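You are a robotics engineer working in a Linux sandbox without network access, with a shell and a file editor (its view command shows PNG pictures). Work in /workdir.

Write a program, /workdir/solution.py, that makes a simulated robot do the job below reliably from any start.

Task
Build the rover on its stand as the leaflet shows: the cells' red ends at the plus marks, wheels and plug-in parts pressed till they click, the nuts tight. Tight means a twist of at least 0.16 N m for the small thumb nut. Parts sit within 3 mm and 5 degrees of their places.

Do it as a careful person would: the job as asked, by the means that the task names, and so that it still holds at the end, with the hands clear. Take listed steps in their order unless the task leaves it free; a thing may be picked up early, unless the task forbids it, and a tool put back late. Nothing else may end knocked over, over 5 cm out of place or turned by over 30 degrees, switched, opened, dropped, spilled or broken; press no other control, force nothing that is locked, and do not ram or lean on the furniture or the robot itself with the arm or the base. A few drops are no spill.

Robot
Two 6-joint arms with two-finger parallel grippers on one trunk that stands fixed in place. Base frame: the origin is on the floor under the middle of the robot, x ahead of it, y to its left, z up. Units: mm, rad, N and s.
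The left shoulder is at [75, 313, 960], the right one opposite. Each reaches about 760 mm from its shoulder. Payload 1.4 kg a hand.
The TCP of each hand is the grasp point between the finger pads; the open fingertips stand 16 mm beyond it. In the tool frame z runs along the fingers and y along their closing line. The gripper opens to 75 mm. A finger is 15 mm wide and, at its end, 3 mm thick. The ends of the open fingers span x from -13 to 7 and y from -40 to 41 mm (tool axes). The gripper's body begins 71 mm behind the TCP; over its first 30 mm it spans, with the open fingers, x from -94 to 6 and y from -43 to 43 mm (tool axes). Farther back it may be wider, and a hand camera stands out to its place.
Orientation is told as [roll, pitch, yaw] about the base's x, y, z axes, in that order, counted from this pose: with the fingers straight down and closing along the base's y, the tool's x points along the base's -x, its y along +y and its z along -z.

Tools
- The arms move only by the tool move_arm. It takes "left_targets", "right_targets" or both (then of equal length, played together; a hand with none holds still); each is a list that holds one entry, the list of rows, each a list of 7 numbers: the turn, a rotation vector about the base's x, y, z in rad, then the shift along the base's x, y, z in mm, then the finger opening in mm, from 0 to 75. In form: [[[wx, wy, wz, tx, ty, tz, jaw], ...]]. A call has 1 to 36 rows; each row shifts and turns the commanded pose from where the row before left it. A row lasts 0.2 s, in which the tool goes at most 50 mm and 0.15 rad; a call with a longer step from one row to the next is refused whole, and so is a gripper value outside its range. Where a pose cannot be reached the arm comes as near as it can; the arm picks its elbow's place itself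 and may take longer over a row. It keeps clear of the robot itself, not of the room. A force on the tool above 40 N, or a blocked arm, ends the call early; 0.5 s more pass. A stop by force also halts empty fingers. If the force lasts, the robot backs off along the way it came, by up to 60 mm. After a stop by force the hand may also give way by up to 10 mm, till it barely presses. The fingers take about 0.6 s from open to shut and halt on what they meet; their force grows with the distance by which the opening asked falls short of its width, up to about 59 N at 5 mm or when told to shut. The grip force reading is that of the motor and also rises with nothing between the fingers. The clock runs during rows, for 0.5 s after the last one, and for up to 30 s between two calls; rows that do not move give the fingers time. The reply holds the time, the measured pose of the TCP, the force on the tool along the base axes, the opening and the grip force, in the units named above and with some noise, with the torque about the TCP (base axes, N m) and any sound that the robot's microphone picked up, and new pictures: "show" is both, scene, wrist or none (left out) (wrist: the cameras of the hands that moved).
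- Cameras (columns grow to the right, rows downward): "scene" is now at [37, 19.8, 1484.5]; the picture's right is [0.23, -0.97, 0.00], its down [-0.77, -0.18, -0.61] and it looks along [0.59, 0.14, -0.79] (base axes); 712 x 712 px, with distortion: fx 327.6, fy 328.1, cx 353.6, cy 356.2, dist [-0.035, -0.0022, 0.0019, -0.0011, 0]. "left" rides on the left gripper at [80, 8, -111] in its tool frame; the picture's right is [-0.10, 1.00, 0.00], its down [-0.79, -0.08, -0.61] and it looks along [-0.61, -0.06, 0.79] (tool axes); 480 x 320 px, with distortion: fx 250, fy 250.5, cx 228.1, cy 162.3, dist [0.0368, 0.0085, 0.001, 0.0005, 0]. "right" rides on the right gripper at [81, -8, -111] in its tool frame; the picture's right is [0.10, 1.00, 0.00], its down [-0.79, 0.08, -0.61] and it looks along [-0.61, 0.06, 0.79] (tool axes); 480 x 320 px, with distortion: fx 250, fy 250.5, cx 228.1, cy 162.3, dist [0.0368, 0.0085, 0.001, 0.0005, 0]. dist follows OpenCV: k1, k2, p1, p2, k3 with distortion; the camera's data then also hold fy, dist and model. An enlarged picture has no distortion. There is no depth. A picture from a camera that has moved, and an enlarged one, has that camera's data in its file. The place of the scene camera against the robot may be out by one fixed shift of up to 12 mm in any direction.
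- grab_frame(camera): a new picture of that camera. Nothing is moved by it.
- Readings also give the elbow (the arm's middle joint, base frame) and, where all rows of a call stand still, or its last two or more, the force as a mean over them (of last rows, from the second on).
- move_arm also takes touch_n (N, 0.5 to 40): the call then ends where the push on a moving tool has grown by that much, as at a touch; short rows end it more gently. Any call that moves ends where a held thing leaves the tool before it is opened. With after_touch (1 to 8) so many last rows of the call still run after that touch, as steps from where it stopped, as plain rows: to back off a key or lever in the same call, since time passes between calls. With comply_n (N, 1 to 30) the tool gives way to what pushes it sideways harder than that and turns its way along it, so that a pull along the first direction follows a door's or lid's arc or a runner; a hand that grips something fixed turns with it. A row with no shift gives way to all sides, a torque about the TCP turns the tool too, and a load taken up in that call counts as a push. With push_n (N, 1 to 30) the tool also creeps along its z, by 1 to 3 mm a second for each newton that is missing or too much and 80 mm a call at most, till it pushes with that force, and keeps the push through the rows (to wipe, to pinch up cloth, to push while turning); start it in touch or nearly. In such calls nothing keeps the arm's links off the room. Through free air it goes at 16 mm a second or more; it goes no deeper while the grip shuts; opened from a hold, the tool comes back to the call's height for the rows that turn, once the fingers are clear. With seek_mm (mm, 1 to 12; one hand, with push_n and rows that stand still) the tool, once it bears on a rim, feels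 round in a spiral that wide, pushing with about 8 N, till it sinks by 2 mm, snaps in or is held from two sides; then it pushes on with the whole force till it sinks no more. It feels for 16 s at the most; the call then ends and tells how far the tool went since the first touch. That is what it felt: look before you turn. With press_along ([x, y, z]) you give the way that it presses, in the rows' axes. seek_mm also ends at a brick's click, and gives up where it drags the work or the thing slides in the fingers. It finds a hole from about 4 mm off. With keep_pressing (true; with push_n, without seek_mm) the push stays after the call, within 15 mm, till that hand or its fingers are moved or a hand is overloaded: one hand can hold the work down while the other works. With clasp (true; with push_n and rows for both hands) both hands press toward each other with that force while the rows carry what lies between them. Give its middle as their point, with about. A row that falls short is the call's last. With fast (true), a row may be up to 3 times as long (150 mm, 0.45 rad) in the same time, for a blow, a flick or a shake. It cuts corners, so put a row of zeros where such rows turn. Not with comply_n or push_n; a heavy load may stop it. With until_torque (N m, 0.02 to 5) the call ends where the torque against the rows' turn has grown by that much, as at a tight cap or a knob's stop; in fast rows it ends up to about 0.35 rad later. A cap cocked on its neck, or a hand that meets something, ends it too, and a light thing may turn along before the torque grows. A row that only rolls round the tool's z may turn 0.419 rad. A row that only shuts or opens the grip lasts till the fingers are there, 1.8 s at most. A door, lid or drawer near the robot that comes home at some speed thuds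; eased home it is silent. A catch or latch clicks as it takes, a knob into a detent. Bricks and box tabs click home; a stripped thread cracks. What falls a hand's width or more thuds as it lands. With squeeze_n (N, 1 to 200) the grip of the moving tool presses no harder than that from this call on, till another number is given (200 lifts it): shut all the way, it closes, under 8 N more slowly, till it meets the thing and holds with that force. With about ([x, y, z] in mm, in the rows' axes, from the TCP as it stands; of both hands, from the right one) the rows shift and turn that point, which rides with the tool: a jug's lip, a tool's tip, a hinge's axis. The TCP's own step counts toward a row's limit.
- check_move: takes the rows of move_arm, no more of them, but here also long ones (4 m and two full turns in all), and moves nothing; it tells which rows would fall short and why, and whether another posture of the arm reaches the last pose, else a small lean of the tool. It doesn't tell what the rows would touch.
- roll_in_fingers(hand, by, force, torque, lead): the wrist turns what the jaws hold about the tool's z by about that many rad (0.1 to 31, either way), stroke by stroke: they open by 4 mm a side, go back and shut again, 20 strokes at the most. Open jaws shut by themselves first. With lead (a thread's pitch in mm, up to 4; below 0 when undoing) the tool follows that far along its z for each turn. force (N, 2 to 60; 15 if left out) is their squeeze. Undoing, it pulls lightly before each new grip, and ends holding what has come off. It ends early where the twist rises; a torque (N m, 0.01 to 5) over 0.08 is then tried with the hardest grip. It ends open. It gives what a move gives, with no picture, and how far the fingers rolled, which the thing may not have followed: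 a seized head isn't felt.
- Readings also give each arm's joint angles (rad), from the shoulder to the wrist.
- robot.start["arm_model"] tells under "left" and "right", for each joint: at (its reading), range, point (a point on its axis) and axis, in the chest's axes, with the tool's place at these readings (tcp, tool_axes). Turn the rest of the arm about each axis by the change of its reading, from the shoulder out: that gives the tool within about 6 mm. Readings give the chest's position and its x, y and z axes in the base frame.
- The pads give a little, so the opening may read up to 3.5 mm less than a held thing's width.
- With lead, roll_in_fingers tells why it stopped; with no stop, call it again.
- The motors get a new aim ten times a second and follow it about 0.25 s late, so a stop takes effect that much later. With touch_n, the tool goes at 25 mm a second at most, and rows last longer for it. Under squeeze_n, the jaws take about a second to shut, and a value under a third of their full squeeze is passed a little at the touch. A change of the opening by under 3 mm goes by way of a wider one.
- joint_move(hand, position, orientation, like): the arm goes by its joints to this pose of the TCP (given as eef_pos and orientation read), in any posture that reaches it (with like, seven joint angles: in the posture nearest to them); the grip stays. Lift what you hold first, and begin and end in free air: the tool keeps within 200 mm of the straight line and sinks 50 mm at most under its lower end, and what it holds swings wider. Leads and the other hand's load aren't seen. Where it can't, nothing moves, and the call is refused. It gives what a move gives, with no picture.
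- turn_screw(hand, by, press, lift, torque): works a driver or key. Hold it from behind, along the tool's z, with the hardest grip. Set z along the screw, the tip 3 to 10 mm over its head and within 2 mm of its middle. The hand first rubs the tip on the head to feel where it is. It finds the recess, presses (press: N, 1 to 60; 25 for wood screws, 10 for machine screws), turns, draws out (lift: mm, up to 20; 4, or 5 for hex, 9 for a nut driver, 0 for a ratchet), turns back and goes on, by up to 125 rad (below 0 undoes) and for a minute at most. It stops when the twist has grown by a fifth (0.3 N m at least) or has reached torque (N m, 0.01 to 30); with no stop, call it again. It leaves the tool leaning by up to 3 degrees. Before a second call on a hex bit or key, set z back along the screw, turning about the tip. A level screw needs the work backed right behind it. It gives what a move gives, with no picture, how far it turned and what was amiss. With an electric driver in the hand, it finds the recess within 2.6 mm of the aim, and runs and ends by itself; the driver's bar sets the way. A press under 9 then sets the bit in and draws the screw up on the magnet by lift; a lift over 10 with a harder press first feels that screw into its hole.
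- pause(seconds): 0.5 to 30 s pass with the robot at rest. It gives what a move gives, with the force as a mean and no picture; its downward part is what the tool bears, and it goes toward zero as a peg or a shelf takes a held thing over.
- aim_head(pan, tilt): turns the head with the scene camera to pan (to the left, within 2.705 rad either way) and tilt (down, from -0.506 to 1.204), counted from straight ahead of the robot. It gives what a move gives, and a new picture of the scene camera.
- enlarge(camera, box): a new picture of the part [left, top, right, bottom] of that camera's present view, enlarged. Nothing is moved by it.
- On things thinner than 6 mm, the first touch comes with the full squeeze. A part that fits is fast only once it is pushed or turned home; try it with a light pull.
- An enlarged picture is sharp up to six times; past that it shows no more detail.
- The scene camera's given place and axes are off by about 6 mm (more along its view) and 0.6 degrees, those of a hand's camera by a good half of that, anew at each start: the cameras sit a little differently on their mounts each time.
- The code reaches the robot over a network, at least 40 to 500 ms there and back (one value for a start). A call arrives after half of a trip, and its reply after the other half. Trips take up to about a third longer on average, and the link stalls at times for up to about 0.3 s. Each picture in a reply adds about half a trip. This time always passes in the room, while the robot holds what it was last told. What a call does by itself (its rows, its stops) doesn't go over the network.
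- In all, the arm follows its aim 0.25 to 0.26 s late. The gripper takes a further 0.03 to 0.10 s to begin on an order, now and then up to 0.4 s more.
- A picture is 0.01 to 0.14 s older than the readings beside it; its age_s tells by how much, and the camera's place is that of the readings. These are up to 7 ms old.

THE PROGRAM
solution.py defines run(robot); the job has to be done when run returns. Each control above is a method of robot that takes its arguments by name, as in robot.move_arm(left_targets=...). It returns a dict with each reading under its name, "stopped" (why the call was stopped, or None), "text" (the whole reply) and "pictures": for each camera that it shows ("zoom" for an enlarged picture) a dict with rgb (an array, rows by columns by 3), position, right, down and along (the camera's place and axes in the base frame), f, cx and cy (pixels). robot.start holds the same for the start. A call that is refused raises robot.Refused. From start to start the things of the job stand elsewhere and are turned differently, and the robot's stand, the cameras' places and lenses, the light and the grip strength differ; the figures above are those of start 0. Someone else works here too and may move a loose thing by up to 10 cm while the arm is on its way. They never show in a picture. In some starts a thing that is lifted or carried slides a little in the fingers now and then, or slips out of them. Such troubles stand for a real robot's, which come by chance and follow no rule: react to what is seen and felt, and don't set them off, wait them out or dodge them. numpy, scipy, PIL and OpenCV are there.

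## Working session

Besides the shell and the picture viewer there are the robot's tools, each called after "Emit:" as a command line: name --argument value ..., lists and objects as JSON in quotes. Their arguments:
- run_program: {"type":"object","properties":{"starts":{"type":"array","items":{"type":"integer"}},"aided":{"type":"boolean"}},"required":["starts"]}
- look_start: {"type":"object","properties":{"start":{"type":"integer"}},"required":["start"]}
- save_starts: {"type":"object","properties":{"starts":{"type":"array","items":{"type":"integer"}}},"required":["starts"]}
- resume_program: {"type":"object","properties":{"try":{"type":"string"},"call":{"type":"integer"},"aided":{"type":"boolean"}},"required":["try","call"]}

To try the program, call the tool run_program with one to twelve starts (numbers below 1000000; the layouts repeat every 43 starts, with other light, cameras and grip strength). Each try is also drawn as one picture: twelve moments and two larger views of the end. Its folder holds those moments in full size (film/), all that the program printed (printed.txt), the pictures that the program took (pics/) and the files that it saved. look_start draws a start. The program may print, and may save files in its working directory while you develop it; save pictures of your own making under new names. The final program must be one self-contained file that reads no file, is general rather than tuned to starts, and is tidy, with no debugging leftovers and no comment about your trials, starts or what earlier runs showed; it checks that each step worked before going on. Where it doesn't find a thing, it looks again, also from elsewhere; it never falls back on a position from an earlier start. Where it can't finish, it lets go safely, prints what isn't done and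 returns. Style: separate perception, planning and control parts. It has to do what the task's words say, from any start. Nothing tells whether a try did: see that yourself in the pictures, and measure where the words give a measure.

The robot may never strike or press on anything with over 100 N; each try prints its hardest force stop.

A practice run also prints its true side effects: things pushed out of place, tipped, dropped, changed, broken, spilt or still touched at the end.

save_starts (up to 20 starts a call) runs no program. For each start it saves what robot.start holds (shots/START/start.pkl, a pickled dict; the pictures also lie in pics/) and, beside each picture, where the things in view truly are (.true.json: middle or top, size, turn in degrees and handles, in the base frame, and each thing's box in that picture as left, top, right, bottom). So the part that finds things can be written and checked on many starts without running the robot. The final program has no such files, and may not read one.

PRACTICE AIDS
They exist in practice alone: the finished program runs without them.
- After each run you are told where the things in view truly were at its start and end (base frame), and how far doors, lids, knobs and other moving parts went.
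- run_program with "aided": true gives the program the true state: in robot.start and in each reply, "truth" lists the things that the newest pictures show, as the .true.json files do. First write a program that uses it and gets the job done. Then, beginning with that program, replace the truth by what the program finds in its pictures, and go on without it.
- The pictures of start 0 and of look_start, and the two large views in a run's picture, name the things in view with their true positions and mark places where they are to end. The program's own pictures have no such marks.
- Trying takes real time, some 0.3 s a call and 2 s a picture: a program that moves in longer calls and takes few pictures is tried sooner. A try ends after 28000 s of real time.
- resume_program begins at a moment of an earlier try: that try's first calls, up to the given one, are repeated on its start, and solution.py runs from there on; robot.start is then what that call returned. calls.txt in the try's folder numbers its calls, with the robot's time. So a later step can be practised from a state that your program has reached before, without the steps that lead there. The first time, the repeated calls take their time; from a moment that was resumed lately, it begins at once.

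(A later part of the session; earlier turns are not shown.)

```bash
cd /workdir; cat src/c_vision.py
```

```text
from b_models import *


# ======================================================================
# Perception: fitting the edges of known shapes to pictures
# ======================================================================

class View:
    """An undistorted picture with the place that the robot reports for its camera."""

    def __init__(self, picture):
        rgb = np.ascontiguousarray(picture["rgb"])
        self.f, self.centre = picture["f"], np.array([picture["cx"], picture["cy"]], float)
        if "dist" in picture:
            lens = np.array([[self.f, 0, picture["cx"]], [0, picture["fy"], picture["cy"]], [0, 0, 1]])
            ideal = lens.copy()
            ideal[1, 1] = self.f
            rgb = cv2.undistort(rgb, lens, np.asarray(picture["dist"], float), None, ideal)
        self.image = rgb
        self.size = np.array(rgb.shape[1::-1])
        u, _, v = np.linalg.svd(np.c_[picture["right"], picture["down"], picture["along"]])
        self.reported = pose(picture["position"], u @ v)
        self.blurs = {}

    @classmethod
    def joined(cls, pictures, wide):
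        """One view made of several enlargements of a wide view, all brought to its exposure."""
        views = [cls(p) for p in pictures]
        whole = views[0]
        low = np.min([v.rays((0, 0))[:2] for v in views], axis=0) * whole.f
        high = np.max([v.rays(v.size - 1)[:2] for v in views], axis=0) * whole.f
        size = (high - low).astype(int)
        image = np.zeros((size[1], size[0], 3), np.uint8)
        for v in views:
            scale = whole.f / v.f
            grid = np.stack(np.meshgrid(*(np.linspace(20, n - 20, 30) for n in v.size)), axis=-1)
            gain = np.median((wide.colours(wide.pixels(v.rays(grid)), 1.2) + 1) / (v.colours(grid, 6.0) + 1), axis=(0, 1))
            cv2.warpAffine(cv2.transform(v.image, np.diag(gain)), np.c_[scale * np.eye(2), -low - scale * v.centre], tuple(size), image,
                           borderMode=cv2.BORDER_TRANSPARENT)
        whole.image, whole.size, whole.centre = image, size, -low
        return whole

    def pixels(self, points):
        return self.f * points[..., :2] / np.maximum(points[..., 2:], 1.0) + self.centre

    def rays(self, pixels):
        flat = (np.asarray(pixels, float) - self.centre) / self.f
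        return np.concatenate([flat, np.ones(flat.shape[:-1] + (1,))], axis=-1)

    def holds(self, pixels, margin=0):
        return np.all((pixels >= margin) & (pixels <= self.size - 1 - margin), axis=-1)

    def colours(self, pixels, blur=0.0):
        """The picture's colours at an array of pixels of shape (rows, columns, 2)."""
        if blur not in self.blurs:
            self.blurs[blur] = cv2.GaussianBlur(self.image, (0, 0), blur) if blur else self.image
        return cv2.remap(self.blurs[blur], pixels.astype(np.float32), None, cv2.INTER_LINEAR,
                         borderMode=cv2.BORDER_REPLICATE).astype(np.float32)


class Body:
    """A shape at a pose: in the world, or in the camera's frame if it rides with the camera.

    spread is the covariance of (turn, shift) in which a fit may move it; None keeps it fixed.
    A body with weight 0 only hides others. Bodies with a leader move along with that one.
    """

    def __init__(self, shape, at, spread=None, riding=False, weight=1.0, leader=None):
        self.shape, self.pose, self.spread = shape, at, spread
        self.riding, self.weight, self.leader = riding, weight, leader
        self.support, self.count, self.doubt = 0.0, 0, spread

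    def seen_from(self, camera):
        return self.pose if self.riding else inverse(camera) @ self.pose


def spread(turns, shifts, axes=None):
    """A covariance of (turn, shift) from deviations in degrees and mm along the given axes."""
    deviation = np.r_[np.radians(np.broadcast_to(turns, 3)), np.broadcast_to(shifts, 3)]
    frame = np.kron(np.eye(2), np.eye(3) if axes is None else axes[:3, :3])
    return frame @ np.diag(np.maximum(deviation, 1e-5) ** 2) @ frame.T


def entries(rays, normals, offsets):
    """Where rays from the origin enter a convex solid, infinite for those that miss it, and by which face."""
    slope = rays @ normals.T + 1e-12
    reach = offsets / slope
    entry = np.where(slope < 0, reach, -np.inf)
    face = entry.argmax(axis=1)
    entry = entry[np.arange(len(rays)), face]
    return np.where((entry < np.where(slope > 0, reach, np.inf).min(axis=1)) & (entry > 0), entry, np.inf), face


def first_faces(view, T, shape, pixels, depth=None):
    """For each pixel the face of a shape that its ray meets first and before depth, or -1; lowers depth."""
    depth = np.full(len(pixels), np.inf) if depth is None else depth
    rays, faces = view.rays(pixels), np.full(len(pixels), -1)
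    points = apply(T, shape.points)
    corners = view.pixels(points)
    starts = [a for a, _ in shape.point_ranges]
    low, high = np.minimum.reduceat(corners, starts), np.maximum.reduceat(corners, starts)
    behind = np.minimum.reduceat(points[:, 2], starts) < 1
    low[behind], high[behind] = -np.inf, np.inf
    normals = shape.planes[:, :3] @ T[:3, :3].T
    offsets = normals @ T[:3, 3] - shape.planes[:, 3]
    u, v = pixels.T
    for k in np.flatnonzero(np.all((high >= pixels.min(axis=0)) & (low <= pixels.max(axis=0)), axis=1)):
        near = np.flatnonzero((u >= low[k, 0]) & (u <= high[k, 0]) & (v >= low[k, 1]) & (v <= high[k, 1]))
        if len(near):
            a, b = shape.face_ranges[k]
            entry, face = entries(rays[near], normals[a:b], offsets[a:b])
            hit = entry < depth[near]
            depth[near[hit]], faces[near[hit]] = entry[hit], face[hit] + a
    return faces


def cast(view, camera, bodies, pixels):
    """For each pixel: the depth and colour of the first surface that its ray meets, and whether it shines."""
    depth, colour, shiny = np.full(len(pixels), np.inf), np.full((len(pixels), 3), np.nan), np.zeros(len(pixels), bool)
    for body in bodies if len(pixels) else ():
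        shape, T = body.shape, body.seen_from(camera)
        faces = first_faces(view, T, shape, pixels, depth)
        hit = faces >= 0
        upward = shape.planes[faces[hit], :3] @ T[:3, :3].T @ camera[2, :3]
        colour[hit] = shape.colours[faces[hit]] * (0.62 + 0.38 * np.clip(upward, -0.3, 1))[:, None]
        shiny[hit] = shape.shiny[faces[hit]]
    return depth, colour, shiny


class Outline:
    """Points on the visible edges of some bodies, with the colours expected on both sides."""

    def __init__(self, view, camera, bodies, step, side):
        found = [self.on_edges(view, camera, body, i, step) for i, body in enumerate(bodies) if body.weight]
        self.body, self.ends, self.share, self.local, self.pixel, self.normal, depth = map(np.concatenate, zip(*found))
        offset = self.normal * side
        met, colour, shiny = cast(view, camera, bodies, np.vstack([self.pixel, self.pixel - offset, self.pixel + offset]))
        met, colour, shiny = met.reshape(3, -1), colour.reshape(3, -1, 3), shiny.reshape(3, -1)
        self.before, self.after, self.shiny = colour[1], colour[2], shiny[1] | shiny[2]
        contrast = np.linalg.norm(self.after - self.before, axis=1) / np.linalg.norm(self.after + self.before + 30, axis=1)
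        self.keep((met[0] > depth - 0.2) & (np.nan_to_num(contrast) > 0.09))

    def keep(self, chosen):
        for name, values in vars(self).items():
            setattr(self, name, values[chosen])

    @staticmethod
    def on_edges(view, camera, body, index, step):
        shape, T = body.shape, body.seen_from(camera)
        points = apply(T, shape.points)
        front = (shape.planes[:, :3] @ inverse(T)[:3, 3] + shape.planes[:, 3] > 0)[shape.sides]
        ends = shape.edges[(front[:, 0] != front[:, 1]) | (front[:, 0] & shape.sharp)]
        ends = ends[points[ends, 2].min(axis=1) > 15]
        corners = view.pixels(points)[ends]
        inside = np.all((corners.max(axis=1) > 0) & (corners.min(axis=1) < view.size), axis=1)
        ends, corners = ends[inside], corners[inside]
        along = corners[:, 1] - corners[:, 0]
        lengths = np.minimum(np.linalg.norm(along, axis=1), 2000)
        total = np.cumsum(lengths)
        marks = np.arange(step / 2, total[-1] if len(total) else 0, step)
        edge = np.searchsorted(total, marks)
        share = 1 - (total[edge] - marks) / lengths[edge]
        local = shape.points[ends[edge, 0]] * (1 - share[:, None]) + shape.points[ends[edge, 1]] * share[:, None]
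        seen = apply(T, local)
        pixel = view.pixels(seen)
        good = view.holds(pixel, 3)
        normal = unit(along[edge] @ [[0, 1], [-1, 0]])
        return [v[good] for v in (np.full(len(edge), index), ends[edge], share, local, pixel, normal, seen[:, 2])]

    def light(self, view):
        """Scale the expected colours to the picture's brightness and cast."""
        seen = view.colours(np.stack([self.pixel - 3 * self.normal, self.pixel + 3 * self.normal]), 1.0)
        gain = (seen.mean(axis=(0, 1)) + 5) / (np.mean(self.before + self.after, axis=0) / 2 + 5)
        gain = np.clip(gain / gain.mean(), 0.9, 1.1) * gain.mean()
        self.before, self.after = self.before * gain, self.after * gain

    def likeness(self, before, after):
        """From 0 to 1: how well colour steps, an array for each point, match the expected ones."""
        wanted = (self.after - self.before)[:, None]
        step = after - before
        size = np.linalg.norm(step, axis=2) + 1e-3
        agreement = np.sum(step * unit(wanted), axis=2) / size
        agreement = np.where(self.shiny[:, None], np.maximum(agreement, 0.75), np.maximum(agreement, 0))
        strength = size / (size + 0.25 * np.linalg.norm(wanted, axis=2) + 3)
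        miss = 0
        for seen, expected in ((before, self.before), (after, self.after)):
            ratio = np.log((seen + 20) / (expected[:, None] + 20))
            level = ratio.mean(axis=2, keepdims=True)
            miss = miss + np.sum((ratio - level) ** 2, axis=2) / 0.3 + level[..., 0] ** 2 / 1.2
        return agreement ** 2 * strength / (1 + miss * np.where(self.shiny, 0.3, 1.0)[:, None])

    def search(self, view, reach, blur):
        """For each point the three likeliest edges along its normal: their offsets and likeness."""
        pace = blur / 2 if blur > 1 else 0.5
        n = int(np.ceil(reach / pace)) + 4
        offsets = np.arange(-n, n + 1) * pace
        line = self.pixel[:, None] + offsets[:, None] * self.normal[:, None]
        tangent = (self.normal @ [[0, 1], [-1, 0]])[:, None] * max(1.2, blur)
        profile = sum(view.colours(line + k * tangent, blur) for k in (-1, 0, 1)) / 3
        slope = np.linalg.norm(profile[:, 4:-2] - profile[:, 2:-4], axis=2)
        left, middle, right = slope[:, :-2], slope[:, 1:-1], slope[:, 2:]
        peak = (middle > left) & (middle >= right) & view.holds(line[:, 4:-4], 2)
        score = self.likeness(profile[:, 1:-7], profile[:, 7:-1]) * peak
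        place = offsets[4:-4] + pace * np.where(peak, 0.5 * (left - right) / np.minimum(left - 2 * middle + right, -1e-6), 0)
        best = np.argsort(-score, axis=1)[:, :3]
        return np.take_along_axis(place, best, 1), np.take_along_axis(score, best, 1)

    def best_shift(self, view, reach, chosen=slice(None)):
        """The shift in pixels that lays the chosen points best on the picture's edges, and how well."""
        pace = max(1.5, reach / 14)
        grid = np.arange(-reach, reach + 0.1, pace)
        shifts = np.stack(np.meshgrid(grid, grid), axis=-1).reshape(-1, 2)
        shifts = shifts[np.linalg.norm(shifts, axis=1) <= reach * 1.1]
        part = object.__new__(Outline)
        vars(part).update(vars(self))
        part.keep(chosen)
        part.keep(slice(None, None, 1 + len(part.pixel) // 250))
        if not len(part.pixel):
            return np.zeros(2), 0.0
        at, across = part.pixel[:, None] + shifts, part.normal[:, None] * max(1.5, pace * 0.8)
        blur = round(pace * 0.5, 1)
        score = part.likeness(view.colours(at - across, blur), view.colours(at + across, blur)).mean(axis=0)
        best = np.argmax(score * (1 - 0.1 * np.sum(shifts ** 2, axis=1) / reach ** 2))
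        return shifts[best], score[best]


class Fit:
    """Moves a camera and the loose bodies before it until their edges lie on those of the views."""

    EDGE_NOISE = 0.8

    def __init__(self, views, camera, camera_spread, bodies):
        self.views, self.bodies = views, bodies
        self.eye = Body(None, camera, camera_spread)
        self.free = [b for b in [self.eye] + bodies if b.spread is not None]
        self.priors = [(b.pose, np.linalg.inv(b.spread)) for b in self.free]
        self.outlines = []

    @property
    def camera(self):
        return self.eye.pose

    def slide(self, reach, body=None):
        """Coarse search: turn the camera, or shift one body, to the best place within reach pixels."""
        view = self.views[0]
        outline = Outline(view, self.camera, self.bodies, 6, 2)
        moving = [i for i, b in enumerate(self.bodies) if (body in (b, b.leader) if body else not b.riding)]
        if len(outline.pixel) < 5:
            return self
        outline.light(view)
        du, dv = outline.best_shift(view, reach, np.isin(outline.body, moving))[0] / view.f
        if body is None:
            self.eye.pose = self.camera @ pose(axes=turn([dv, -du, 0]))
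        else:
            shift = np.array([du, dv, 0]) * body.seen_from(self.camera)[2, 3]
            self.move(body, np.r_[0, 0, 0, shift if body.riding else self.camera[:3, :3] @ shift])
        return self

    def move(self, body, step):
        origin = body.pose[:3, 3]
        change = pose(origin + step[3:], turn(step[:3])) @ pose(-origin)
        for other in [self.eye] + self.bodies:
            if body in (other, other.leader):
                other.pose = change @ other.pose

    def refine(self, reaches=(12, 6, 3, 2)):
        for reach in reaches:
            blur = 2.0 if reach > 10 else 1.2 if reach > 5 else 0.6
            self.outlines = []
            for view in self.views:
                outline = Outline(view, self.camera, self.bodies, 5 if reach < 5 else 8, 1 + blur)
                if len(outline.pixel) >= 5:
                    outline.light(view)
                    outline.offsets, outline.scores = outline.search(view, reach + 1, blur)
                    self.outlines.append((view, outline))
            if not self.outlines:
                break
            for scale in np.geomspace(reach * 0.7, max(reach * 0.2, 0.7), 4):
                self.descend(scale)
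        self.judge()
        return self

    def residuals(self, view, outline, scale):
        """For each point: how far it lies from its edge, its weight, and its place before the camera."""
        frames = np.array([b.seen_from(self.camera) for b in self.bodies])[outline.body]
        seen = np.einsum("nij,nj->ni", frames[:, :3, :3], outline.local) + frames[:, :3, 3]
        moved = np.sum((view.pixels(seen) - outline.pixel) * outline.normal, axis=1)
        gaps = outline.offsets - moved[:, None]
        weights = outline.scores / (1 + (gaps / scale) ** 2) ** 2
        best = weights.argmax(axis=1)[:, None]
        return np.take_along_axis(gaps, best, 1)[:, 0], np.take_along_axis(weights, best, 1)[:, 0], seen

    def descend(self, scale):
        size = 6 * len(self.free)
        matrix, vector = np.zeros((size, size)), np.zeros(size)
        for view, outline in self.outlines:
            gap, weight, seen = self.residuals(view, outline, scale)
            weight = weight * np.array([b.weight for b in self.bodies])[outline.body] / max(self.EDGE_NOISE, scale) ** 2
            slope = np.c_[outline.normal, -np.sum(outline.normal * seen[:, :2], axis=1) / seen[:, 2]] * view.f / seen[:, 2:]
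            world, world_slope = apply(self.camera, seen), slope @ self.camera[:3, :3].T
            jacobian = np.zeros((len(gap), size))
            for k, free in enumerate(self.free):
                if free is self.eye:
                    moves, sign = [not b.riding for b in self.bodies], -1
                else:
                    moves, sign = [free in (b, b.leader) for b in self.bodies], 1
                rows = np.array(moves)[outline.body]
                point, g = (seen[rows], slope[rows]) if free.riding else (world[rows], world_slope[rows])
                jacobian[rows, 6 * k:6 * k + 6] = sign * np.c_[np.cross(point - free.pose[:3, 3], g), g]
            matrix += jacobian.T @ (jacobian * weight[:, None])
            vector += jacobian.T @ (gap * weight)
        for k, (free, (expected, firmness)) in enumerate(zip(self.free, self.priors)):
            block = slice(6 * k, 6 * k + 6)
            matrix[block, block] += firmness
            vector[block] += firmness @ difference(expected, free.pose)
        doubt = np.linalg.inv(matrix)
        step = doubt @ vector
        for k, free in enumerate(self.free):
            block = slice(6 * k, 6 * k + 6)
            self.move(free, step[block])
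            free.doubt = doubt[block, block]

    def judge(self):
        """Tell each body how many edge points it showed and what share of them the pictures bear out."""
        owners, hits = [np.zeros(0, int)], [np.zeros(0, bool)]
        for view, outline in self.outlines:
            gap, weight, _ = self.residuals(view, outline, 2.0)
            owners.append(outline.body)
            hits.append((np.abs(gap) < 1.2 + view.f / 1500) & (weight > 0.1))
        owners, hits = np.concatenate(owners), np.concatenate(hits)
        for index, body in enumerate(self.bodies):
            own = hits[owners == index]
            body.count, body.support = len(own), own.sum() / (len(own) + 2)
        fixed = hits[~np.array([b.riding for b in self.bodies], bool)[owners]]
        self.eye.count, self.eye.support = len(fixed), fixed.sum() / (len(fixed) + 2)
```

```bash
cd /workdir; cat src/d_bench.py
```

```text
from c_vision import *


# ======================================================================
# Perception: what lies where on the bench
# ======================================================================

class Trouble(Exception):
    """A step did not work."""


class Part(Body):
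    """A part of the kit; seat is set once it is mounted."""

    def __init__(self, kind, at):
        super().__init__(kind.shape, at)
        self.kind, self.seat = kind, None

    @property
    def middle(self):
        return apply(self.pose, self.kind.middle)


def tint(rgb):
    """Hue and saturation as log ratios, and the log of the brightness."""
    logs = np.log(np.asarray(rgb, np.float32) + 12)
    level = logs.mean(axis=-1)
    return logs - level[..., None], level


@functools.cache
def resting_turns(kind):
    """The turns in which a part can rest on a level surface, without repeats."""
    hulls = [ConvexHull(s.points) for s in kind.shape.solids]
    weight = np.average([h.points.mean(axis=0) for h in hulls], axis=0, weights=[h.volume for h in hulls])
    points = kind.shape.points - weight
    downs = []
    for down in sorted(ConvexHull(points).equations[:, :3], key=lambda n: -abs(n[2])):
        level = Rotation.align_vectors([-Z], [down])[0].as_matrix()
        tipped = unit(np.array([(0.16 * np.cos(a), 0.16 * np.sin(a), -1) for a in np.arange(8) * np.pi / 4])) @ level
        if (points @ tipped.T).max(axis=0).min() < (points @ down).max() - 0.05:
            continue
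        same = [t @ down for t in kind.twins]
        if not any(length(d - s) < 0.2 if kind.axis is None else abs((d - s) @ kind.axis) < 0.1
                   for d, _ in downs for s in same):
            downs.append((down, level))
    return [level for _, level in downs]


class Bench:
    """The known things, in a frame near the robot's base frame in which the mat is level."""

    def __init__(self, chassis):
        self.chassis = Body(CHASSIS, chassis)
        self.level = chassis[2, 3] - CHASSIS_HEIGHT
        self.mat = Body(Shape([box(-900, 900, -1200, 1200, -5, 0, MAT, plain=True)]),
                        pose((*chassis[:2, 3], self.level)), weight=0)
        self.trays, self.obstacles, self.parts = [], [], []

    def fixtures(self):
        return [self.mat, self.chassis] + self.trays

    def bodies(self, without=()):
        return [b for b in self.fixtures() + self.parts if b not in without]

    def loose(self, kind):
        return [p for p in self.parts if p.kind is kind and p.seat is None]

    def lacking(self):
        kinds = [seat.kind for seat in STEPS]
        for part in self.parts:
            kinds.remove(part.kind)
        return kinds

    def floors(self, place, reach):
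        """The heights of the surfaces that lie within reach of a place."""
        levels, covered = [], False
        for body in self.trays + [self.chassis]:
            corners = body.shape.solids[0].points[:, :2]
            local = apply(inverse(body.pose), place)[:2]
            outside = np.max([corners.min(axis=0) - local, local - corners.max(axis=0)])
            if outside < reach:
                levels.append(body.pose[2, 3])
            covered |= outside < -reach
        return levels + [self.level] * (not covered)

    def top_view(self, view, camera, height, half=(300, 700), cell=2.0):
        """The picture laid flat on a level plane round the chassis, and the place of each of its cells."""
        x, y = np.meshgrid(np.arange(-half[0], half[0], cell), np.arange(-half[1], half[1], cell), indexing="ij")
        places = np.stack([x + self.chassis.pose[0, 3], y + self.chassis.pose[1, 3], np.full(x.shape, height)], axis=-1)
        pixels = view.pixels(apply(inverse(camera), places))
        return view.colours(pixels, 1.2) * view.holds(pixels)[..., None], places


class Survey:
    """Finds the chassis, the trays, the nested parts and the big obstacles with the head's camera."""

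    AIMS = [(0, 1.0), (0, 0.75), (0.6, 0.9), (-0.6, 0.9), (0, 1.2)]
    AREA = np.array([(x, y, z) for x in (-230, 230) for y in (-480, 510) for z in (-35, 10)])
    TILE = 142

    def __init__(self, robot):
        self.robot = robot
        self.wide = self.camera = None

    def enlarged(self, points):
        """A sharp view of the region round some points."""
        pixels = np.clip(self.wide.pixels(apply(inverse(self.camera), points)), 0, self.wide.size)
        low, high = pixels.min(axis=0), pixels.max(axis=0)
        counts = np.maximum(np.ceil((high - low) / (self.TILE - 8)), 1).astype(int)
        pictures = []
        for tile in np.ndindex(*counts):
            middle = low + (high - low) * (np.array(tile) + 0.5) / counts
            corner = np.clip(middle - self.TILE / 2, 0, self.wide.size - self.TILE).astype(int)
            reply = self.robot.enlarge(camera="scene", box=[*corner.tolist(), *(corner + self.TILE).tolist()])
            pictures.append(reply["pictures"]["zoom"])
        return View.joined(pictures, self.wide)

    def whole(self, bench):
        return self.enlarged(self.AREA + bench.chassis.pose[:3, 3])

    def run(self):
        """Returns the bench and the view in which it was found."""
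        for pan, tilt in self.AIMS:
            self.wide = View(self.robot.aim_head(pan=pan, tilt=tilt)["pictures"]["scene"])
            for guess in self.red_plates():
                self.camera = self.wide.reported
                view = self.enlarged(self.AREA + guess)
                bench = self.find_chassis(view, guess)
                if bench:
                    self.find_trays(view, bench)
                    self.find_obstacles(bench)
                    return bench, view
        raise Trouble("the chassis is nowhere to be seen")

    def red_plates(self):
        """The places of the largest red patches, taken to be as large as the chassis."""
        r, g, b = np.moveaxis(self.wide.image.astype(float), 2, 0)
        red = ((r > 2.3 * g) & (r > 2.0 * b) & (g < 1.5 * b) & (r > 50)).astype(np.uint8)
        patches = [cv2.convexHull(c) for c in cv2.findContours(red, cv2.RETR_EXTERNAL, cv2.CHAIN_APPROX_SIMPLE)[0]]
        plate = ConvexHull(CHASSIS.solids[0].points[:, :2]).volume
        for patch in sorted(patches, key=cv2.contourArea, reverse=True)[:2]:
            rays = self.wide.rays(patch[:, 0]) @ self.wide.reported[:3, :3].T
            if cv2.contourArea(patch) > 500 and rays[:, 2].max() < -0.2:
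                flat = rays / -rays[:, 2:]
                drop = np.sqrt(plate / ConvexHull(flat[:, :2]).volume)
                yield self.wide.reported[:3, 3] + drop * (flat.min(axis=0) + flat.max(axis=0)) / 2

    def find_chassis(self, view, guess):
        for yaw in np.radians([0, 10, -10, 20, -20]):
            bench = Bench(pose(guess, rot_z(yaw)))
            chassis = Body(CHASSIS, bench.chassis.pose, spread((0, 0, 6), 30))
            fit = Fit([view], self.wide.reported, spread((0.6, 0.6, 0), 0), [chassis, bench.mat])
            fit.slide(40, chassis).refine((24, 16, 12, 6, 3, 2))
            if chassis.support > 0.5:
                self.camera = fit.camera
                return Bench(chassis.pose)
        return None

    def find_trays(self, view, bench):
        colours, places = bench.top_view(view, self.camera, bench.level + BOARD_HEIGHT)
        wooden = np.float32(np.linalg.norm(tint(colours)[0] - tint(WOOD)[0], axis=2) < 0.25) * (colours[..., 0] > 45)
        cell, across = places[1, 0, 0] - places[0, 0, 0], places[..., 1] - bench.chassis.pose[1, 3]
        for tray in TRAYS:
            x0, x1, y0, y1 = tray.bounds
            size = np.array([y1 - y0, x1 - x0]) / cell
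            inner, outer = (cv2.boxFilter(wooden, -1, tuple((size + rim).astype(int)), normalize=False,
                                          borderType=cv2.BORDER_CONSTANT) for rim in (0, 16))
            score = (2 * inner - outer) * (np.abs(across * tray.side - 230) < 150)
            middle = places[np.unravel_index(score.argmax(), score.shape)]
            tries = []
            for yaw in heading(bench.chassis.pose) + np.radians([0, 3, -3, 7, -7]):
                at = pose(middle, rot_z(yaw)) @ pose((-(x0 + x1) / 2, -(y0 + y1) / 2, 0))
                board = Body(tray.shape, at, spread((0, 0, 4), (10, 10, 0)))
                nested = [Body(kind.shape, at @ nest, leader=board) for kind, nest in tray.nests]
                fit = Fit([view], self.camera, spread(0.1, 1.5), [board, *nested, *bench.fixtures()])
                fit.slide(20, board).refine((16, 12, 6, 3, 2))
                tries.append((np.median([b.support for b in [board] + nested]), board.pose, fit.camera))
                if tries[-1][0] > 0.6:
                    break
            support, at, camera = max(tries, key=lambda t: t[0])
            if support > 0.35:
                self.camera = camera
                bench.trays.append(Body(tray.shape, at))
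                bench.parts += [Part(kind, at @ nest) for kind, nest in tray.nests]
        bench.parts = [p for p in bench.parts if still_there(view, self.camera, bench, p)]

    def find_obstacles(self, bench):
        """Wall off the leaflet behind the chassis and the orange cloth beside the trays."""
        colours, places = bench.top_view(self.wide, self.camera, bench.level, (450, 900))
        if bench.trays:
            wood = np.vstack([apply(b.pose, b.shape.solids[0].points[4:] * 0.8) for b in bench.trays])
            colours = colours * WOOD / np.median(self.wide.colours(self.wide.pixels(apply(inverse(self.camera), wood))[None], 1.2)[0], axis=0)
        hue, level = tint(colours)
        x0, y0 = bench.chassis.pose[:2, 3]
        pale = (np.linalg.norm(hue, axis=2) < 0.17) & (level > tint(WOOD)[1] - 0.3)
        pale = cv2.morphologyEx(np.uint8(pale & (places[..., 0] > x0 + 110)), cv2.MORPH_OPEN, np.ones((5, 21)))
        solids = []
        for y in np.arange(y0 - 360, y0 + 360, 30):
            strip = places[(pale > 0) & (np.abs(places[..., 1] - y - 15) < 15)]
            if len(strip):
                solids.append(box(strip[:, 0].min() - 5, x0 + 600, y, y + 30, bench.level, bench.level + 300, WHITE))
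        cloth = np.uint8(np.linalg.norm(hue - tint(ORANGE)[0], axis=2) < 0.3)
        cloth = cv2.morphologyEx(cloth, cv2.MORPH_OPEN, np.ones((17, 17)))
        for patch in cv2.findContours(cloth, cv2.RETR_EXTERNAL, cv2.CHAIN_APPROX_SIMPLE)[0]:
            corners = cv2.approxPolyDP(cv2.convexHull(patch), 2, True)[:, 0]
            solids.append(prism(places[corners[:, 1], corners[:, 0], :2], bench.level, bench.level + 55, ORANGE))
        bench.obstacles = [Body(Shape([s]), np.eye(4), weight=0) for s in solids]


def still_there(view, camera, bench, part):
    """Fit a part where it was last seen, and tell whether the picture bears it out."""
    body = Body(part.shape, part.pose, spread((0.5, 0.5, 3), (2, 2, 0.2)))
    Fit([view], camera, None, [body] + hiding(bench.bodies([part]), part.middle, 150)).refine((6, 3, 2))
    if body.support > 0.45:
        part.pose = body.pose
    return body.support > 0.45


def hiding(bodies, place, reach):
    """Copies of the bodies near a place that only hide things."""
    return [Body(b.shape, b.pose, riding=b.riding, weight=0) for b in bodies
            if b.riding or not isinstance(b, Part) or length(b.middle - place) < reach + b.kind.radius]


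def resemblance(hue, level, colour, darker=0.3):
    """From 0 to 1: how like a colour each pixel is; shade may make it darker."""
    wanted_hue, wanted_level = tint(colour)
    off_hue = np.sum((hue - wanted_hue) ** 2, axis=-1) / (0.13 + 0.17 * np.linalg.norm(wanted_hue, axis=-1)) ** 2
    off_level = np.maximum(np.maximum(level - wanted_level - 0.3, wanted_level - darker - level), 0) / 0.25
    return np.exp(-(off_hue + off_level ** 2) / 2)


class Search:
    """Looks in one view for parts that lie anywhere on the bench, whichever way up."""

    def __init__(self, view, camera, bench, hand=()):
        self.view, self.camera, self.bench, self.hand = view, camera, bench, list(hand)
        self.shrink = max(1.0, view.f / (camera[2, 3] - bench.level) * 0.8)
        small = cv2.resize(view.image, None, fx=1 / self.shrink, fy=1 / self.shrink, interpolation=cv2.INTER_AREA)
        self.size = np.array(small.shape[1::-1])
        expected, known = self.painted()
        small = small / self.light(small, expected, known)
        self.hue, self.level = tint(small)
        green = np.linalg.norm(self.hue - tint(MAT)[0], axis=2) < 0.25
        mat = resemblance(self.hue, self.level, np.median(small[green], axis=0) if green.sum() > 2000 else MAT, 0.8)
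        wood = resemblance(self.hue, self.level, WOOD, 0.8) ** 2
        on_mat = cv2.morphologyEx(np.uint8(mat > 0.6), cv2.MORPH_OPEN, np.ones((7, 7))) | np.all(expected == WOOD, axis=2)
        inside = np.zeros(known.shape, np.uint8)
        if on_mat.any():
            cv2.fillConvexPoly(inside, cv2.convexHull(cv2.findNonZero(on_mat)), 1)
        things = resemblance(self.hue, self.level, expected, 0.8) * np.any(expected != MAT, axis=2) * np.any(expected != WOOD, axis=2)
        self.explained = np.max([mat, wood, cv2.dilate(np.float32(things), np.ones((3, 3))), known, 1 - inside], axis=0)

    def painted(self):
        """A rough picture of the known things, and the pixels of which nothing can be expected."""
        expected, known = np.full((*self.size[::-1], 3), MAT, np.uint8), np.zeros(self.size[::-1], np.uint8)
        for body in self.bench.bodies([self.bench.mat]) + self.bench.obstacles + self.hand:
            for solid in body.shape.solids:
                points = apply(body.seen_from(self.camera), solid.points)
                if points[:, 2].min() > 5:
                    outline = cv2.convexHull(np.int32(np.round(self.view.pixels(points) / self.shrink)))
                    if solid.shiny or not body.weight or isinstance(body, Part):
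                        cv2.fillConvexPoly(known, outline, 1)
                    elif not solid.plain:
                        cv2.fillConvexPoly(expected, outline, solid.colour)
        return expected, cv2.dilate(known, np.ones((5, 5)))

    @staticmethod
    def light(small, expected, known):
        """The picture's brightness and cast, from the trays or else the mat."""
        for colour in (WOOD, MAT):
            seen = small[np.all(expected == colour, axis=2) & (known == 0)]
            seen = seen[np.linalg.norm(tint(seen)[0] - tint(colour)[0], axis=1) < 0.35]
            if len(seen) > 2000:
                return np.maximum(np.median(seen, axis=0) / colour, 0.2).astype(np.float32)
        return np.ones(3, np.float32)

    def ray(self, cell):
        return self.camera[:3, :3] @ self.view.rays((np.asarray(cell) + 0.5) * self.shrink - 0.5)

    def met(self, cell, height):
        """Where the ray through a cell of the small picture reaches a height."""
        ray = self.ray(cell)
        return self.camera[:3, 3] + ray * (height - self.camera[2, 3]) / min(ray[2], -0.05)

    def cell_of(self, points):
        return (self.view.pixels(apply(inverse(self.camera), points)) + 0.5) / self.shrink - 0.5

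    def spots(self, kind):
        """Cells at which the part's colour shows and no known thing accounts for it."""
        odd = np.float32(np.maximum(resemblance(self.hue, self.level, kind.mark, 0.6) - self.explained, 0))
        odd = cv2.morphologyEx(odd, cv2.MORPH_OPEN, np.ones((2, 2)))
        scale = self.view.f / length(self.met(self.size / 2, self.bench.level) - self.camera[:3, 3]) / self.shrink
        size = max(0.3 * kind.radius * scale, 2)
        score = cv2.GaussianBlur(odd, (0, 0), size) - cv2.GaussianBlur(odd, (0, 0), 3 * size)
        for _ in range(8):
            cell = np.unravel_index(score.argmax(), score.shape)[::-1]
            if score[cell[::-1]] < 0.03:
                return
            yield cell
            cv2.circle(score, tuple(map(int, cell)), int(3 * size), 0, -1)

    def evidence(self, kind, at, reach):
        """How much better a part explains the colours than what is known: in all, for each cell, and at which shift."""
        corners = self.cell_of(apply(at, kind.shape.points))
        low, high = np.floor(corners.min(axis=0)).astype(int), np.ceil(corners.max(axis=0)).astype(int) + 1
        if np.any(high - low > self.size) or np.any(high < 0) or np.any(low > self.size):
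            return 0.0, 0.0, np.zeros(2)
        cells = np.stack(np.meshgrid(np.arange(low[0], high[0]), np.arange(low[1], high[1])), axis=-1)
        faces = first_faces(self.view, inverse(self.camera) @ at, kind.shape, (cells.reshape(-1, 2) + 0.5) * self.shrink - 0.5)
        mirrors_floor = kind.shape.shiny & (kind.shape.planes[:, :3] @ at[2, :3] < 0.3)
        solids = np.where((faces < 0) | mirrors_floor[faces], -1, kind.shape.owner[faces]).reshape(cells.shape[:2])
        rows, columns = (np.clip(np.arange(a - reach, b + reach), 0, n - 1) for a, b, n in zip(low[::-1], high[::-1], self.size[::-1]))
        window = np.ix_(rows, columns)
        hue, level, explained = self.hue[window], self.level[window], self.explained[window]
        total = np.zeros((2 * reach + 1,) * 2, np.float32)
        for k in np.unique(solids[solids >= 0]):
            gain = resemblance(hue, level, kind.shape.solids[k].colour, 0.6) - explained
            total += cv2.matchTemplate(np.float32(gain), np.float32(solids == k), cv2.TM_CCORR)
        best = np.unravel_index(total.argmax(), total.shape)
        return total[best], total[best] / max((solids >= 0).sum(), 1), np.array(best[::-1]) - reach

    def guesses(self, kind, cell):
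        """Resting poses at a spot, the likeliest first."""
        floor = self.bench.floors(self.met(cell, self.bench.level + 15), 0)[0]
        rated = []
        for rest in resting_turns(kind):
            heights = (kind.shape.points - kind.middle) @ rest[2]
            middle = self.met(cell, floor + 0.8 * np.ptp(heights))
            middle[2] = floor - heights.min()
            reach = int((0.5 * kind.radius + 2) * self.view.f / length(middle - self.camera[:3, 3]) / self.shrink)
            upright = kind.axis is not None and abs(rest[2] @ kind.axis) > 0.99
            turned = []
            for yaw in [0] if upright else np.radians(np.arange(0, 360, 15)):
                axes = rot_z(yaw) @ rest
                total, each, shift = self.evidence(kind, pose(middle - axes @ kind.middle, axes), reach)
                at = pose(self.met(self.cell_of(middle) + shift, middle[2]) - axes @ kind.middle, axes)
                turned.append((each * max(total, 0) ** 0.5, at))
            rated += [t for k, t in enumerate(turned) if t[0] >= max(turned[k - 1][0], turned[(k + 1) % len(turned)][0])]
        rated.sort(key=lambda r: -r[0])
        return [at for score, at in rated[:8] if score > max(0.4 * rated[0][0], 1.5)]

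    def settled(self, kind, at):
        """The guess fitted on each surface near it: its merit, the evidence for it, and its pose."""
        eye, middle = self.camera[:3, 3], apply(at, kind.middle)
        bottom = apply(at, kind.shape.points)[:, 2].min()
        others = hiding(self.bench.bodies(), middle, 60) + self.hand
        floors = self.bench.floors(middle, kind.radius)
        for floor in floors:
            start = shifted(at, (middle - eye) * (floor - bottom) / (middle - eye)[2])
            body = Body(kind.shape, start, spread((8, 8, 10), (4, 4, 1.5)) if len(floors) > 1 else spread((2, 2, 10), (4, 4, 0.5)))
            Fit([self.view], self.camera, None, [body] + others).refine((8, 4, 3, 2))
            total, each, _ = self.evidence(kind, body.pose, 0)
            gap = abs(apply(body.pose, kind.shape.points)[:, 2].min() - floor)
            upright = 0.15 * (body.pose[2, 2] > 0.9)
            yield body.support * body.count / (body.count + 10) + each + upright - 0.03 * gap, total, body.pose

    def find(self, kind):
        """Add to the bench the part of this kind that can be made out best, if any."""
        found = []
        for cell in self.spots(kind):
            fits = [f for at in self.guesses(kind, cell) for f in self.settled(kind, at)]
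            found += sorted(fits, key=lambda f: -f[0] * max(f[1], 0) ** 0.1)[:1]
            if found and found[-1][0] > 1.35:
                break
        merit, _, at = max(found, key=lambda f: f[0], default=(0, 0, None))
        if merit < 0.8:
            return None
        part = Part(kind, at)
        part.support = merit
        self.bench.parts.append(part)
        outline = cv2.convexHull(np.int32(np.round(self.cell_of(apply(at, kind.shape.points)))))
        cv2.fillConvexPoly(self.explained, outline, 1)
        cv2.polylines(self.explained, [outline], True, 1, 3)
        return part

    def complete(self):
        """Look for every part that the bench lacks; the big ones first, as they hide the small ones."""
        for kind in sorted(self.bench.lacking(), key=lambda k: (k is SPACER, -k.radius)):
            self.find(kind)
```

```bash
cd /workdir; cat dev/kin.py dev/base.py dev/overlay.py dev/mont.py; cat tmp/t_survey.py tmp/t_search.py; cat solution.py; cat tmp/armerr2.py
```

```text
import numpy as np
from scipy.spatial.transform import Rotation as Rot
LIM=np.array([[-2.583,3.019],[-1.536,2.059],[0.035,3.054],[-1.536,1.536],[0.035,3.107],[-2.059,2.059]])
def Rx(a): c,s=np.cos(a),np.sin(a); return np.array([[1,0,0],[0,c,-s],[0,s,c]])
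def Ry(a): c,s=np.cos(a),np.sin(a); return np.array([[c,0,s],[0,1,0],[-s,0,c]])
def Rz(a): c,s=np.cos(a),np.sin(a); return np.array([[c,-s,0],[s,c,0],[0,0,1]])
def fk(side,q):
    s=1 if side=='right' else -1
    p=np.array([60.,-300*s,960]); R=Rz(s*q[0]); p=p+R@[20,0,0]
    R=R@Ry(q[1]); p=p+R@[0,0,264]
    R=R@Ry(q[2]); p=p+R@[-60,0,245]
    R=R@Ry(q[3]); p=p+R@[0,0,74]
    R=R@Rx(s*q[4])@Ry(q[5])@Rx(-s*np.pi/2)
    return p+R@[44,0,166.3],R
def ik(side,p,R):
    s=1 if side=='right' else -1
    w=p-R@[44,0,166.3]-[60,-300*s,960]
    a=np.arctan2(w[1],w[0]); M=Rz(-a)@R@Rx(s*np.pi/2)
    # M = Ry(phi) Rx(s q5) Ry(q6)
    q5=np.arccos(np.clip(M[1,1],-1,1))
    phi=np.arctan2(s*M[0,1],s*M[2,1])%(2*np.pi); q6=np.arctan2(s*M[1,0],-s*M[1,2])
    r=np.hypot(w[0],w[1])-20-74*np.sin(phi); z=w[2]-74*np.cos(phi)
    L2=np.hypot(60,245); d=np.hypot(r,z)
    c=(d*d-264**2-L2**2)/(2*264*L2)
    if abs(c)>1: return None
    e=np.arccos(c); q3=e+np.arctan2(60,245)
    q2=np.arctan2(r,z)-np.arctan2(L2*np.sin(e),264+L2*np.cos(e))
    return np.array([s*a,q2,q3,phi-q2-q3,q5,q6])
def margin(side,p,R):
    q=ik(side,np.array(p,float),R)
    if q is None: return -1
    return min((q-LIM[:,0]).min(),(LIM[:,1]-q).min(),(q[2]-0.245)/2)
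import numpy as np, pickle, time
from scipy.spatial.transform import Rotation as Rot
R0=np.diag([-1.,1,-1])
def rpy(r,p,y): return Rot.from_euler('xyz',[r,p,y]).as_matrix()@R0
class Arm:
    def __init__(s,robot,side,r=None):
        s.robot=robot; s.side=side; s.read(r or robot.start); s.cp=s.p.copy(); s.cR=s.R.copy(); s.jaw=75
    def read(s,r):
        s.r=r; s.p=np.array(r[s.side+'_eef_pos']); s.R=rpy(*r[s.side+'_orientation']); s.F=np.array(r[s.side+'_wrist_force']); s.q=r[s.side+'_joint angles']
    def rows(s,rows,**k):
        k.setdefault('show','none')
        r=s.robot.move_arm(**{s.side+'_targets':[[[float(x) for x in row] for row in rows]]},**k); s.read(r); return r
    def rel(s,d,w=(0,0,0),jaw=None,step=30,hold=0,**k):
        if jaw is not None: s.jaw=jaw
        d=np.array(d,float); w=np.array(w,float)
        n=int(max(1,np.ceil(np.linalg.norm(d)/step),np.ceil(np.linalg.norm(w)/0.14)))
        return s.rows([[*(w/n),*(d/n),s.jaw]]*n+[[0]*6+[s.jaw]]*hold,**k)
    def goto(s,p,R,**k):
        return s.rel(np.array(p)-s.p,Rot.from_matrix(R@s.R.T).as_rotvec(),**k)
import numpy as np, cv2
from c_vision import *
def overlay(view,camera,bodies,scale=2,step=2.5):
    o=Outline(view,camera,bodies,step,1.5)
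    im=cv2.resize(np.clip(view.image,0,255).astype(np.uint8),None,fx=scale,fy=scale,interpolation=cv2.INTER_CUBIC)
    for p,b in zip(o.pixel,o.body):
        q=(p+.5)*scale-.5
        cv2.circle(im,(int(round(q[0]*16)),int(round(q[1]*16))),12,(255,0,255) if bodies[b].riding else (0,255,255),-1,cv2.LINE_AA,4)
    return im
import numpy as np, cv2
def mont(ims,cols,name,size=None,labels=None):
    if size: ims=[cv2.resize(m,size,interpolation=cv2.INTER_CUBIC if size[0]>m.shape[1] else cv2.INTER_AREA) for m in ims]
    h=max(m.shape[0] for m in ims); w=max(m.shape[1] for m in ims); rows=-(-len(ims)//cols)
    W=np.zeros((rows*h,cols*w,3),np.uint8)
    for i,m in enumerate(ims):
        m=np.ascontiguousarray(m).copy(); t=str(i if labels is None else labels[i])
        cv2.putText(m,t,(3,14),0,.5,(0,0,0),3); cv2.putText(m,t,(3,14),0,.5,(255,255,0),1)
        W[i//cols*h:i//cols*h+m.shape[0],i%cols*w:i%cols*w+m.shape[1]]=m
    cv2.imwrite(name,W[...,::-1])
import sys,pickle,time,glob; sys.path[:0]=['dev','src']
from d_bench import *; from overlay import overlay
np.set_printoptions(precision=1,suppress=True,linewidth=200)
class R:
    def __init__(s,log): s.log=log
    def aim_head(s,**k): return {'pictures':{'scene':s.log['wide']}}
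def register(T,bench):
    C=np.array([t['centre'] for t in T]); A=np.array([p.middle for p in bench.parts]); B=np.array([C[np.argmin(np.linalg.norm(C-a,axis=1))] for a in A])
    d=np.linalg.norm(B-A-np.median(B-A,0),axis=1); A,B=A[d<12],B[d<12]; a,b=A-A.mean(0),B-B.mean(0)
    R=rot_z(np.arctan2(np.sum(b[:,0]*a[:,1]-b[:,1]*a[:,0]),np.sum(b[:,:2]*a[:,:2]))); return pose(A.mean(0)-R@B.mean(0),R)
def one(s):
    log=pickle.load(open(f'runs/008_start{s}/log.pkl','rb')); t=time.time()
    S=Survey(R(log)); view=View.joined(log['tiles'],View(log['wide'])); S.enlarged=lambda p:view
    bench,view=S.run(); t1=time.time()-t
    print(s,'chassis',bench.chassis.pose[:3,3],np.degrees(heading(bench.chassis.pose)).round(1),len(bench.parts),f'{t1:.1f}s')
    T=log['truth'][-1]; M=register(T,bench); T=[dict(t,centre=apply(M,t['centre'])) for t in T]; off=0
    se=Search(view,S.camera,bench)
    n=len(bench.parts); t=time.time(); se.complete(); print('   ',f'{time.time()-t:.1f}s','lacking',[k.name for k in bench.lacking()])
    for p in bench.parts[n:]: print('   ',p.kind.name,min((np.array(t['centre'])-p.middle-off for t in T),key=length).round(1).tolist(),int(np.degrees(np.arccos(p.pose[2,2]))),int(np.degrees(heading(p.pose))),round(float(p.support),2))
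    im=overlay(view,S.camera,bench.bodies(),1,4)
    for b in bench.obstacles:
        q=b.shape.points; q=q[q[:,2]<bench.level+1]; cv2.polylines(im,[cv2.convexHull(np.int32(view.pixels(apply(inverse(S.camera),q))))],True,(255,0,255),2)
    cv2.imwrite(f'tmp/s{s}.png',im[...,::-1])
if __name__=='__main__':
    for s in sys.argv[1:]: one(int(s))
import sys,pickle,time,os; sys.path[:0]=['dev','src','tmp']
from t_survey import *; from mont import mont
def load(s):
    log=pickle.load(open(f'runs/008_start{s}/log.pkl','rb')); view=View.joined(log['tiles'],View(log['wide']))
    if not os.path.exists(f'tmp/sv{s}.pkl'):
        S=Survey(R(log)); S.enlarged=lambda p:view; bench,_=S.run()
        pickle.dump((S.camera,bench.chassis.pose,[b.pose for b in bench.trays],[(p.kind.name,p.pose) for p in bench.parts],S.wide),open(f'tmp/sv{s}.pkl','wb'))
    cam,c,tr,ps,wide=pickle.load(open(f'tmp/sv{s}.pkl','rb')); K={x.kind.name:x.kind for x in STEPS}
    bench=Bench(c); bench.trays=[Body(t.shape,p) for t,p in zip(TRAYS,tr)]; bench.parts=[Part(K[n],p) for n,p in ps]
    S=Survey(None); S.wide=wide; S.camera=cam; S.find_obstacles(bench)
    T=log['truth'][-1]; M=register(T,bench)
    return view,cam,bench,[(t['name'],apply(M,t['centre']),t) for t in T]
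if __name__=='__main__':
    ims=[];lab=[]
    for s in (0,1,4,6,7,10,11):
        view,cam,bench,T=load(s)
        for n,c,t in T:
            if min(length(c-p.middle) for p in bench.parts)>8:
                u,v=view.pixels(apply(inverse(cam),c)).astype(int); ims.append(view.image[max(0,v-60):v+60,u-60:u+60]); lab.append(f"{s} t{t['tilt']}")
    mont(ims,8,'tmp/a.png',(180,180),lab)
import sys,os,time; sys.path[:0]=['/workdir/dev','/workdir/src']
from base import *
from c_vision import *
def run(robot):
    log={}
    L=Arm(robot,'left'); R=Arm(robot,'right')
    for A,y in ((L,480),(R,-480)): A.goto([230,y,1020],rpy(0,0,0),step=45)
    r=robot.aim_head(pan=0,tilt=1.0); p=r['pictures']['scene']; log['wide']=p; log['truth']=[r.get('truth')]
    v=View(p); im=v.image.astype(float); m=(im[...,0]>2.2*im[...,1])&(im[...,0]>2.0*im[...,2])&(im[...,1]<1.5*im[...,2])
    n,lab,st,cen=cv2.connectedComponentsWithStats(m.astype(np.uint8)); k=1+np.argmax(st[1:,4]*(np.abs(cen[1:,0]-356)<150)); c=cen[k]
    ray=v.reported[:3,:3]@v.rays(c); C=v.reported[:3,3]+ray*(775-v.reported[2,3])/ray[2]; print(C,st[k])
    pts=np.array([C+[x,y,z] for x in(-210,220) for y in(-470,500) for z in(-35,10)])
    px=v.pixels(apply(inverse(v.reported),pts)); lo,hi=px.min(0),px.max(0); print(lo,hi)
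    n=np.ceil((hi-lo)/135).astype(int); log['tiles']=[]
    for j in range(n[1]):
        for i in range(n[0]):
            c=lo+(hi-lo)*(np.array([i,j])+.5)/n
            r=robot.enlarge(camera='scene',box=[int(c[0]-71),int(c[1]-71),int(c[0]+71),int(c[1]+71)]); log['tiles'].append(r['pictures']['zoom']); log['truth'].append(r.get('truth'))
    pickle.dump(log,open('log.pkl','wb'))
exec(open('tmp/armerr.py').read().split("for s,d in data")[0])
def feats(side,q,C,kind):
    P,A=joints(side,q); c=C[:3,3]; J=np.c_[A,np.cross(A,c-P)].T
    cols=[J*np.radians([.7,.7,.7,2,2,2.5])]
    R=C[:3,:3]; cols+=[np.r_[R,0*R]*.005,np.r_[0*R,R]*2.5,np.r_[0*R,np.eye(3)]*3]
    if 'tilt' in kind: cols+=[np.c_[np.eye(3),np.cross(np.eye(3),c-P[0])].T*.01]
    if 'sag' in kind:
        m=np.array([0,.8,.6,.4,.4,1.0]); G=np.vstack([(P[:-1]+P[1:])/2,(P[-1]+c)/2])
        tau=np.array([sum(m[k]*np.cross(G[k]-P[j],[0,0,-9.81e-3])@A[j] for k in range(j,6)) for j in range(6)])
        cols+=[J*tau*np.radians([.2,.2,.2,1,1,1])]
    if 'gain' in kind: cols+=[J*(q-[0,.5,1.5,1,1.57,0])*.01]
    if 'sin' in kind: cols+=[J*np.sin(q)*.01,J*np.cos(q)*.01]
    if 'len' in kind:
        for j in (1,2,3):
            u=unit(P[j+1]-P[j]); cols+=[np.c_[u,np.cross(u,c-P[j])].T[:,:1]*.01 if False else np.r_[u,np.cross(u,c-P[j])][:,None]*.007,np.r_[0,0,0,u][:,None]*1.5]
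    return np.hstack(cols)
for kind in ('','tilt','sag','gain','sin','len','tilt sag','tilt sin','tilt len','tilt sag sin len'):
  E=[];X=[]
  for s,d in data.items():
    for side in ('left','right'):
      cs=[c for c in d['cams'] if c['arm'] and c['arm'][0]==side]
      F=np.array([feats(side,np.delete(c['arm'][1],2),c['rep'],kind) for c in cs]); y=np.array([difference(c['T'],c['rep']) for c in cs])
      w=1/np.array([.003]*3+[.6]*3)
      for i in range(len(cs)):
          k=np.arange(len(cs))!=i; A=(F[k]*w[:,None]).reshape(-1,F.shape[2]); x=np.linalg.solve(A.T@A+np.eye(A.shape[1]),A.T@(y[k]*w).ravel())
          E.append((y[i]-F[i]@x)*[57.3,57.3,57.3,1,1,1])
      if kind=='tilt': print('   ',s,side,'tilt',np.degrees(x[15:18]*.01),'dq',x[:6]*[.7,.7,.7,2,2,2.5],'mount',x[9:12]*2.5,'base',x[12:15]*3)
  print(kind,np.sqrt((np.array(E)**2).mean(0)),np.median(np.abs(E),0)*1.48)
```

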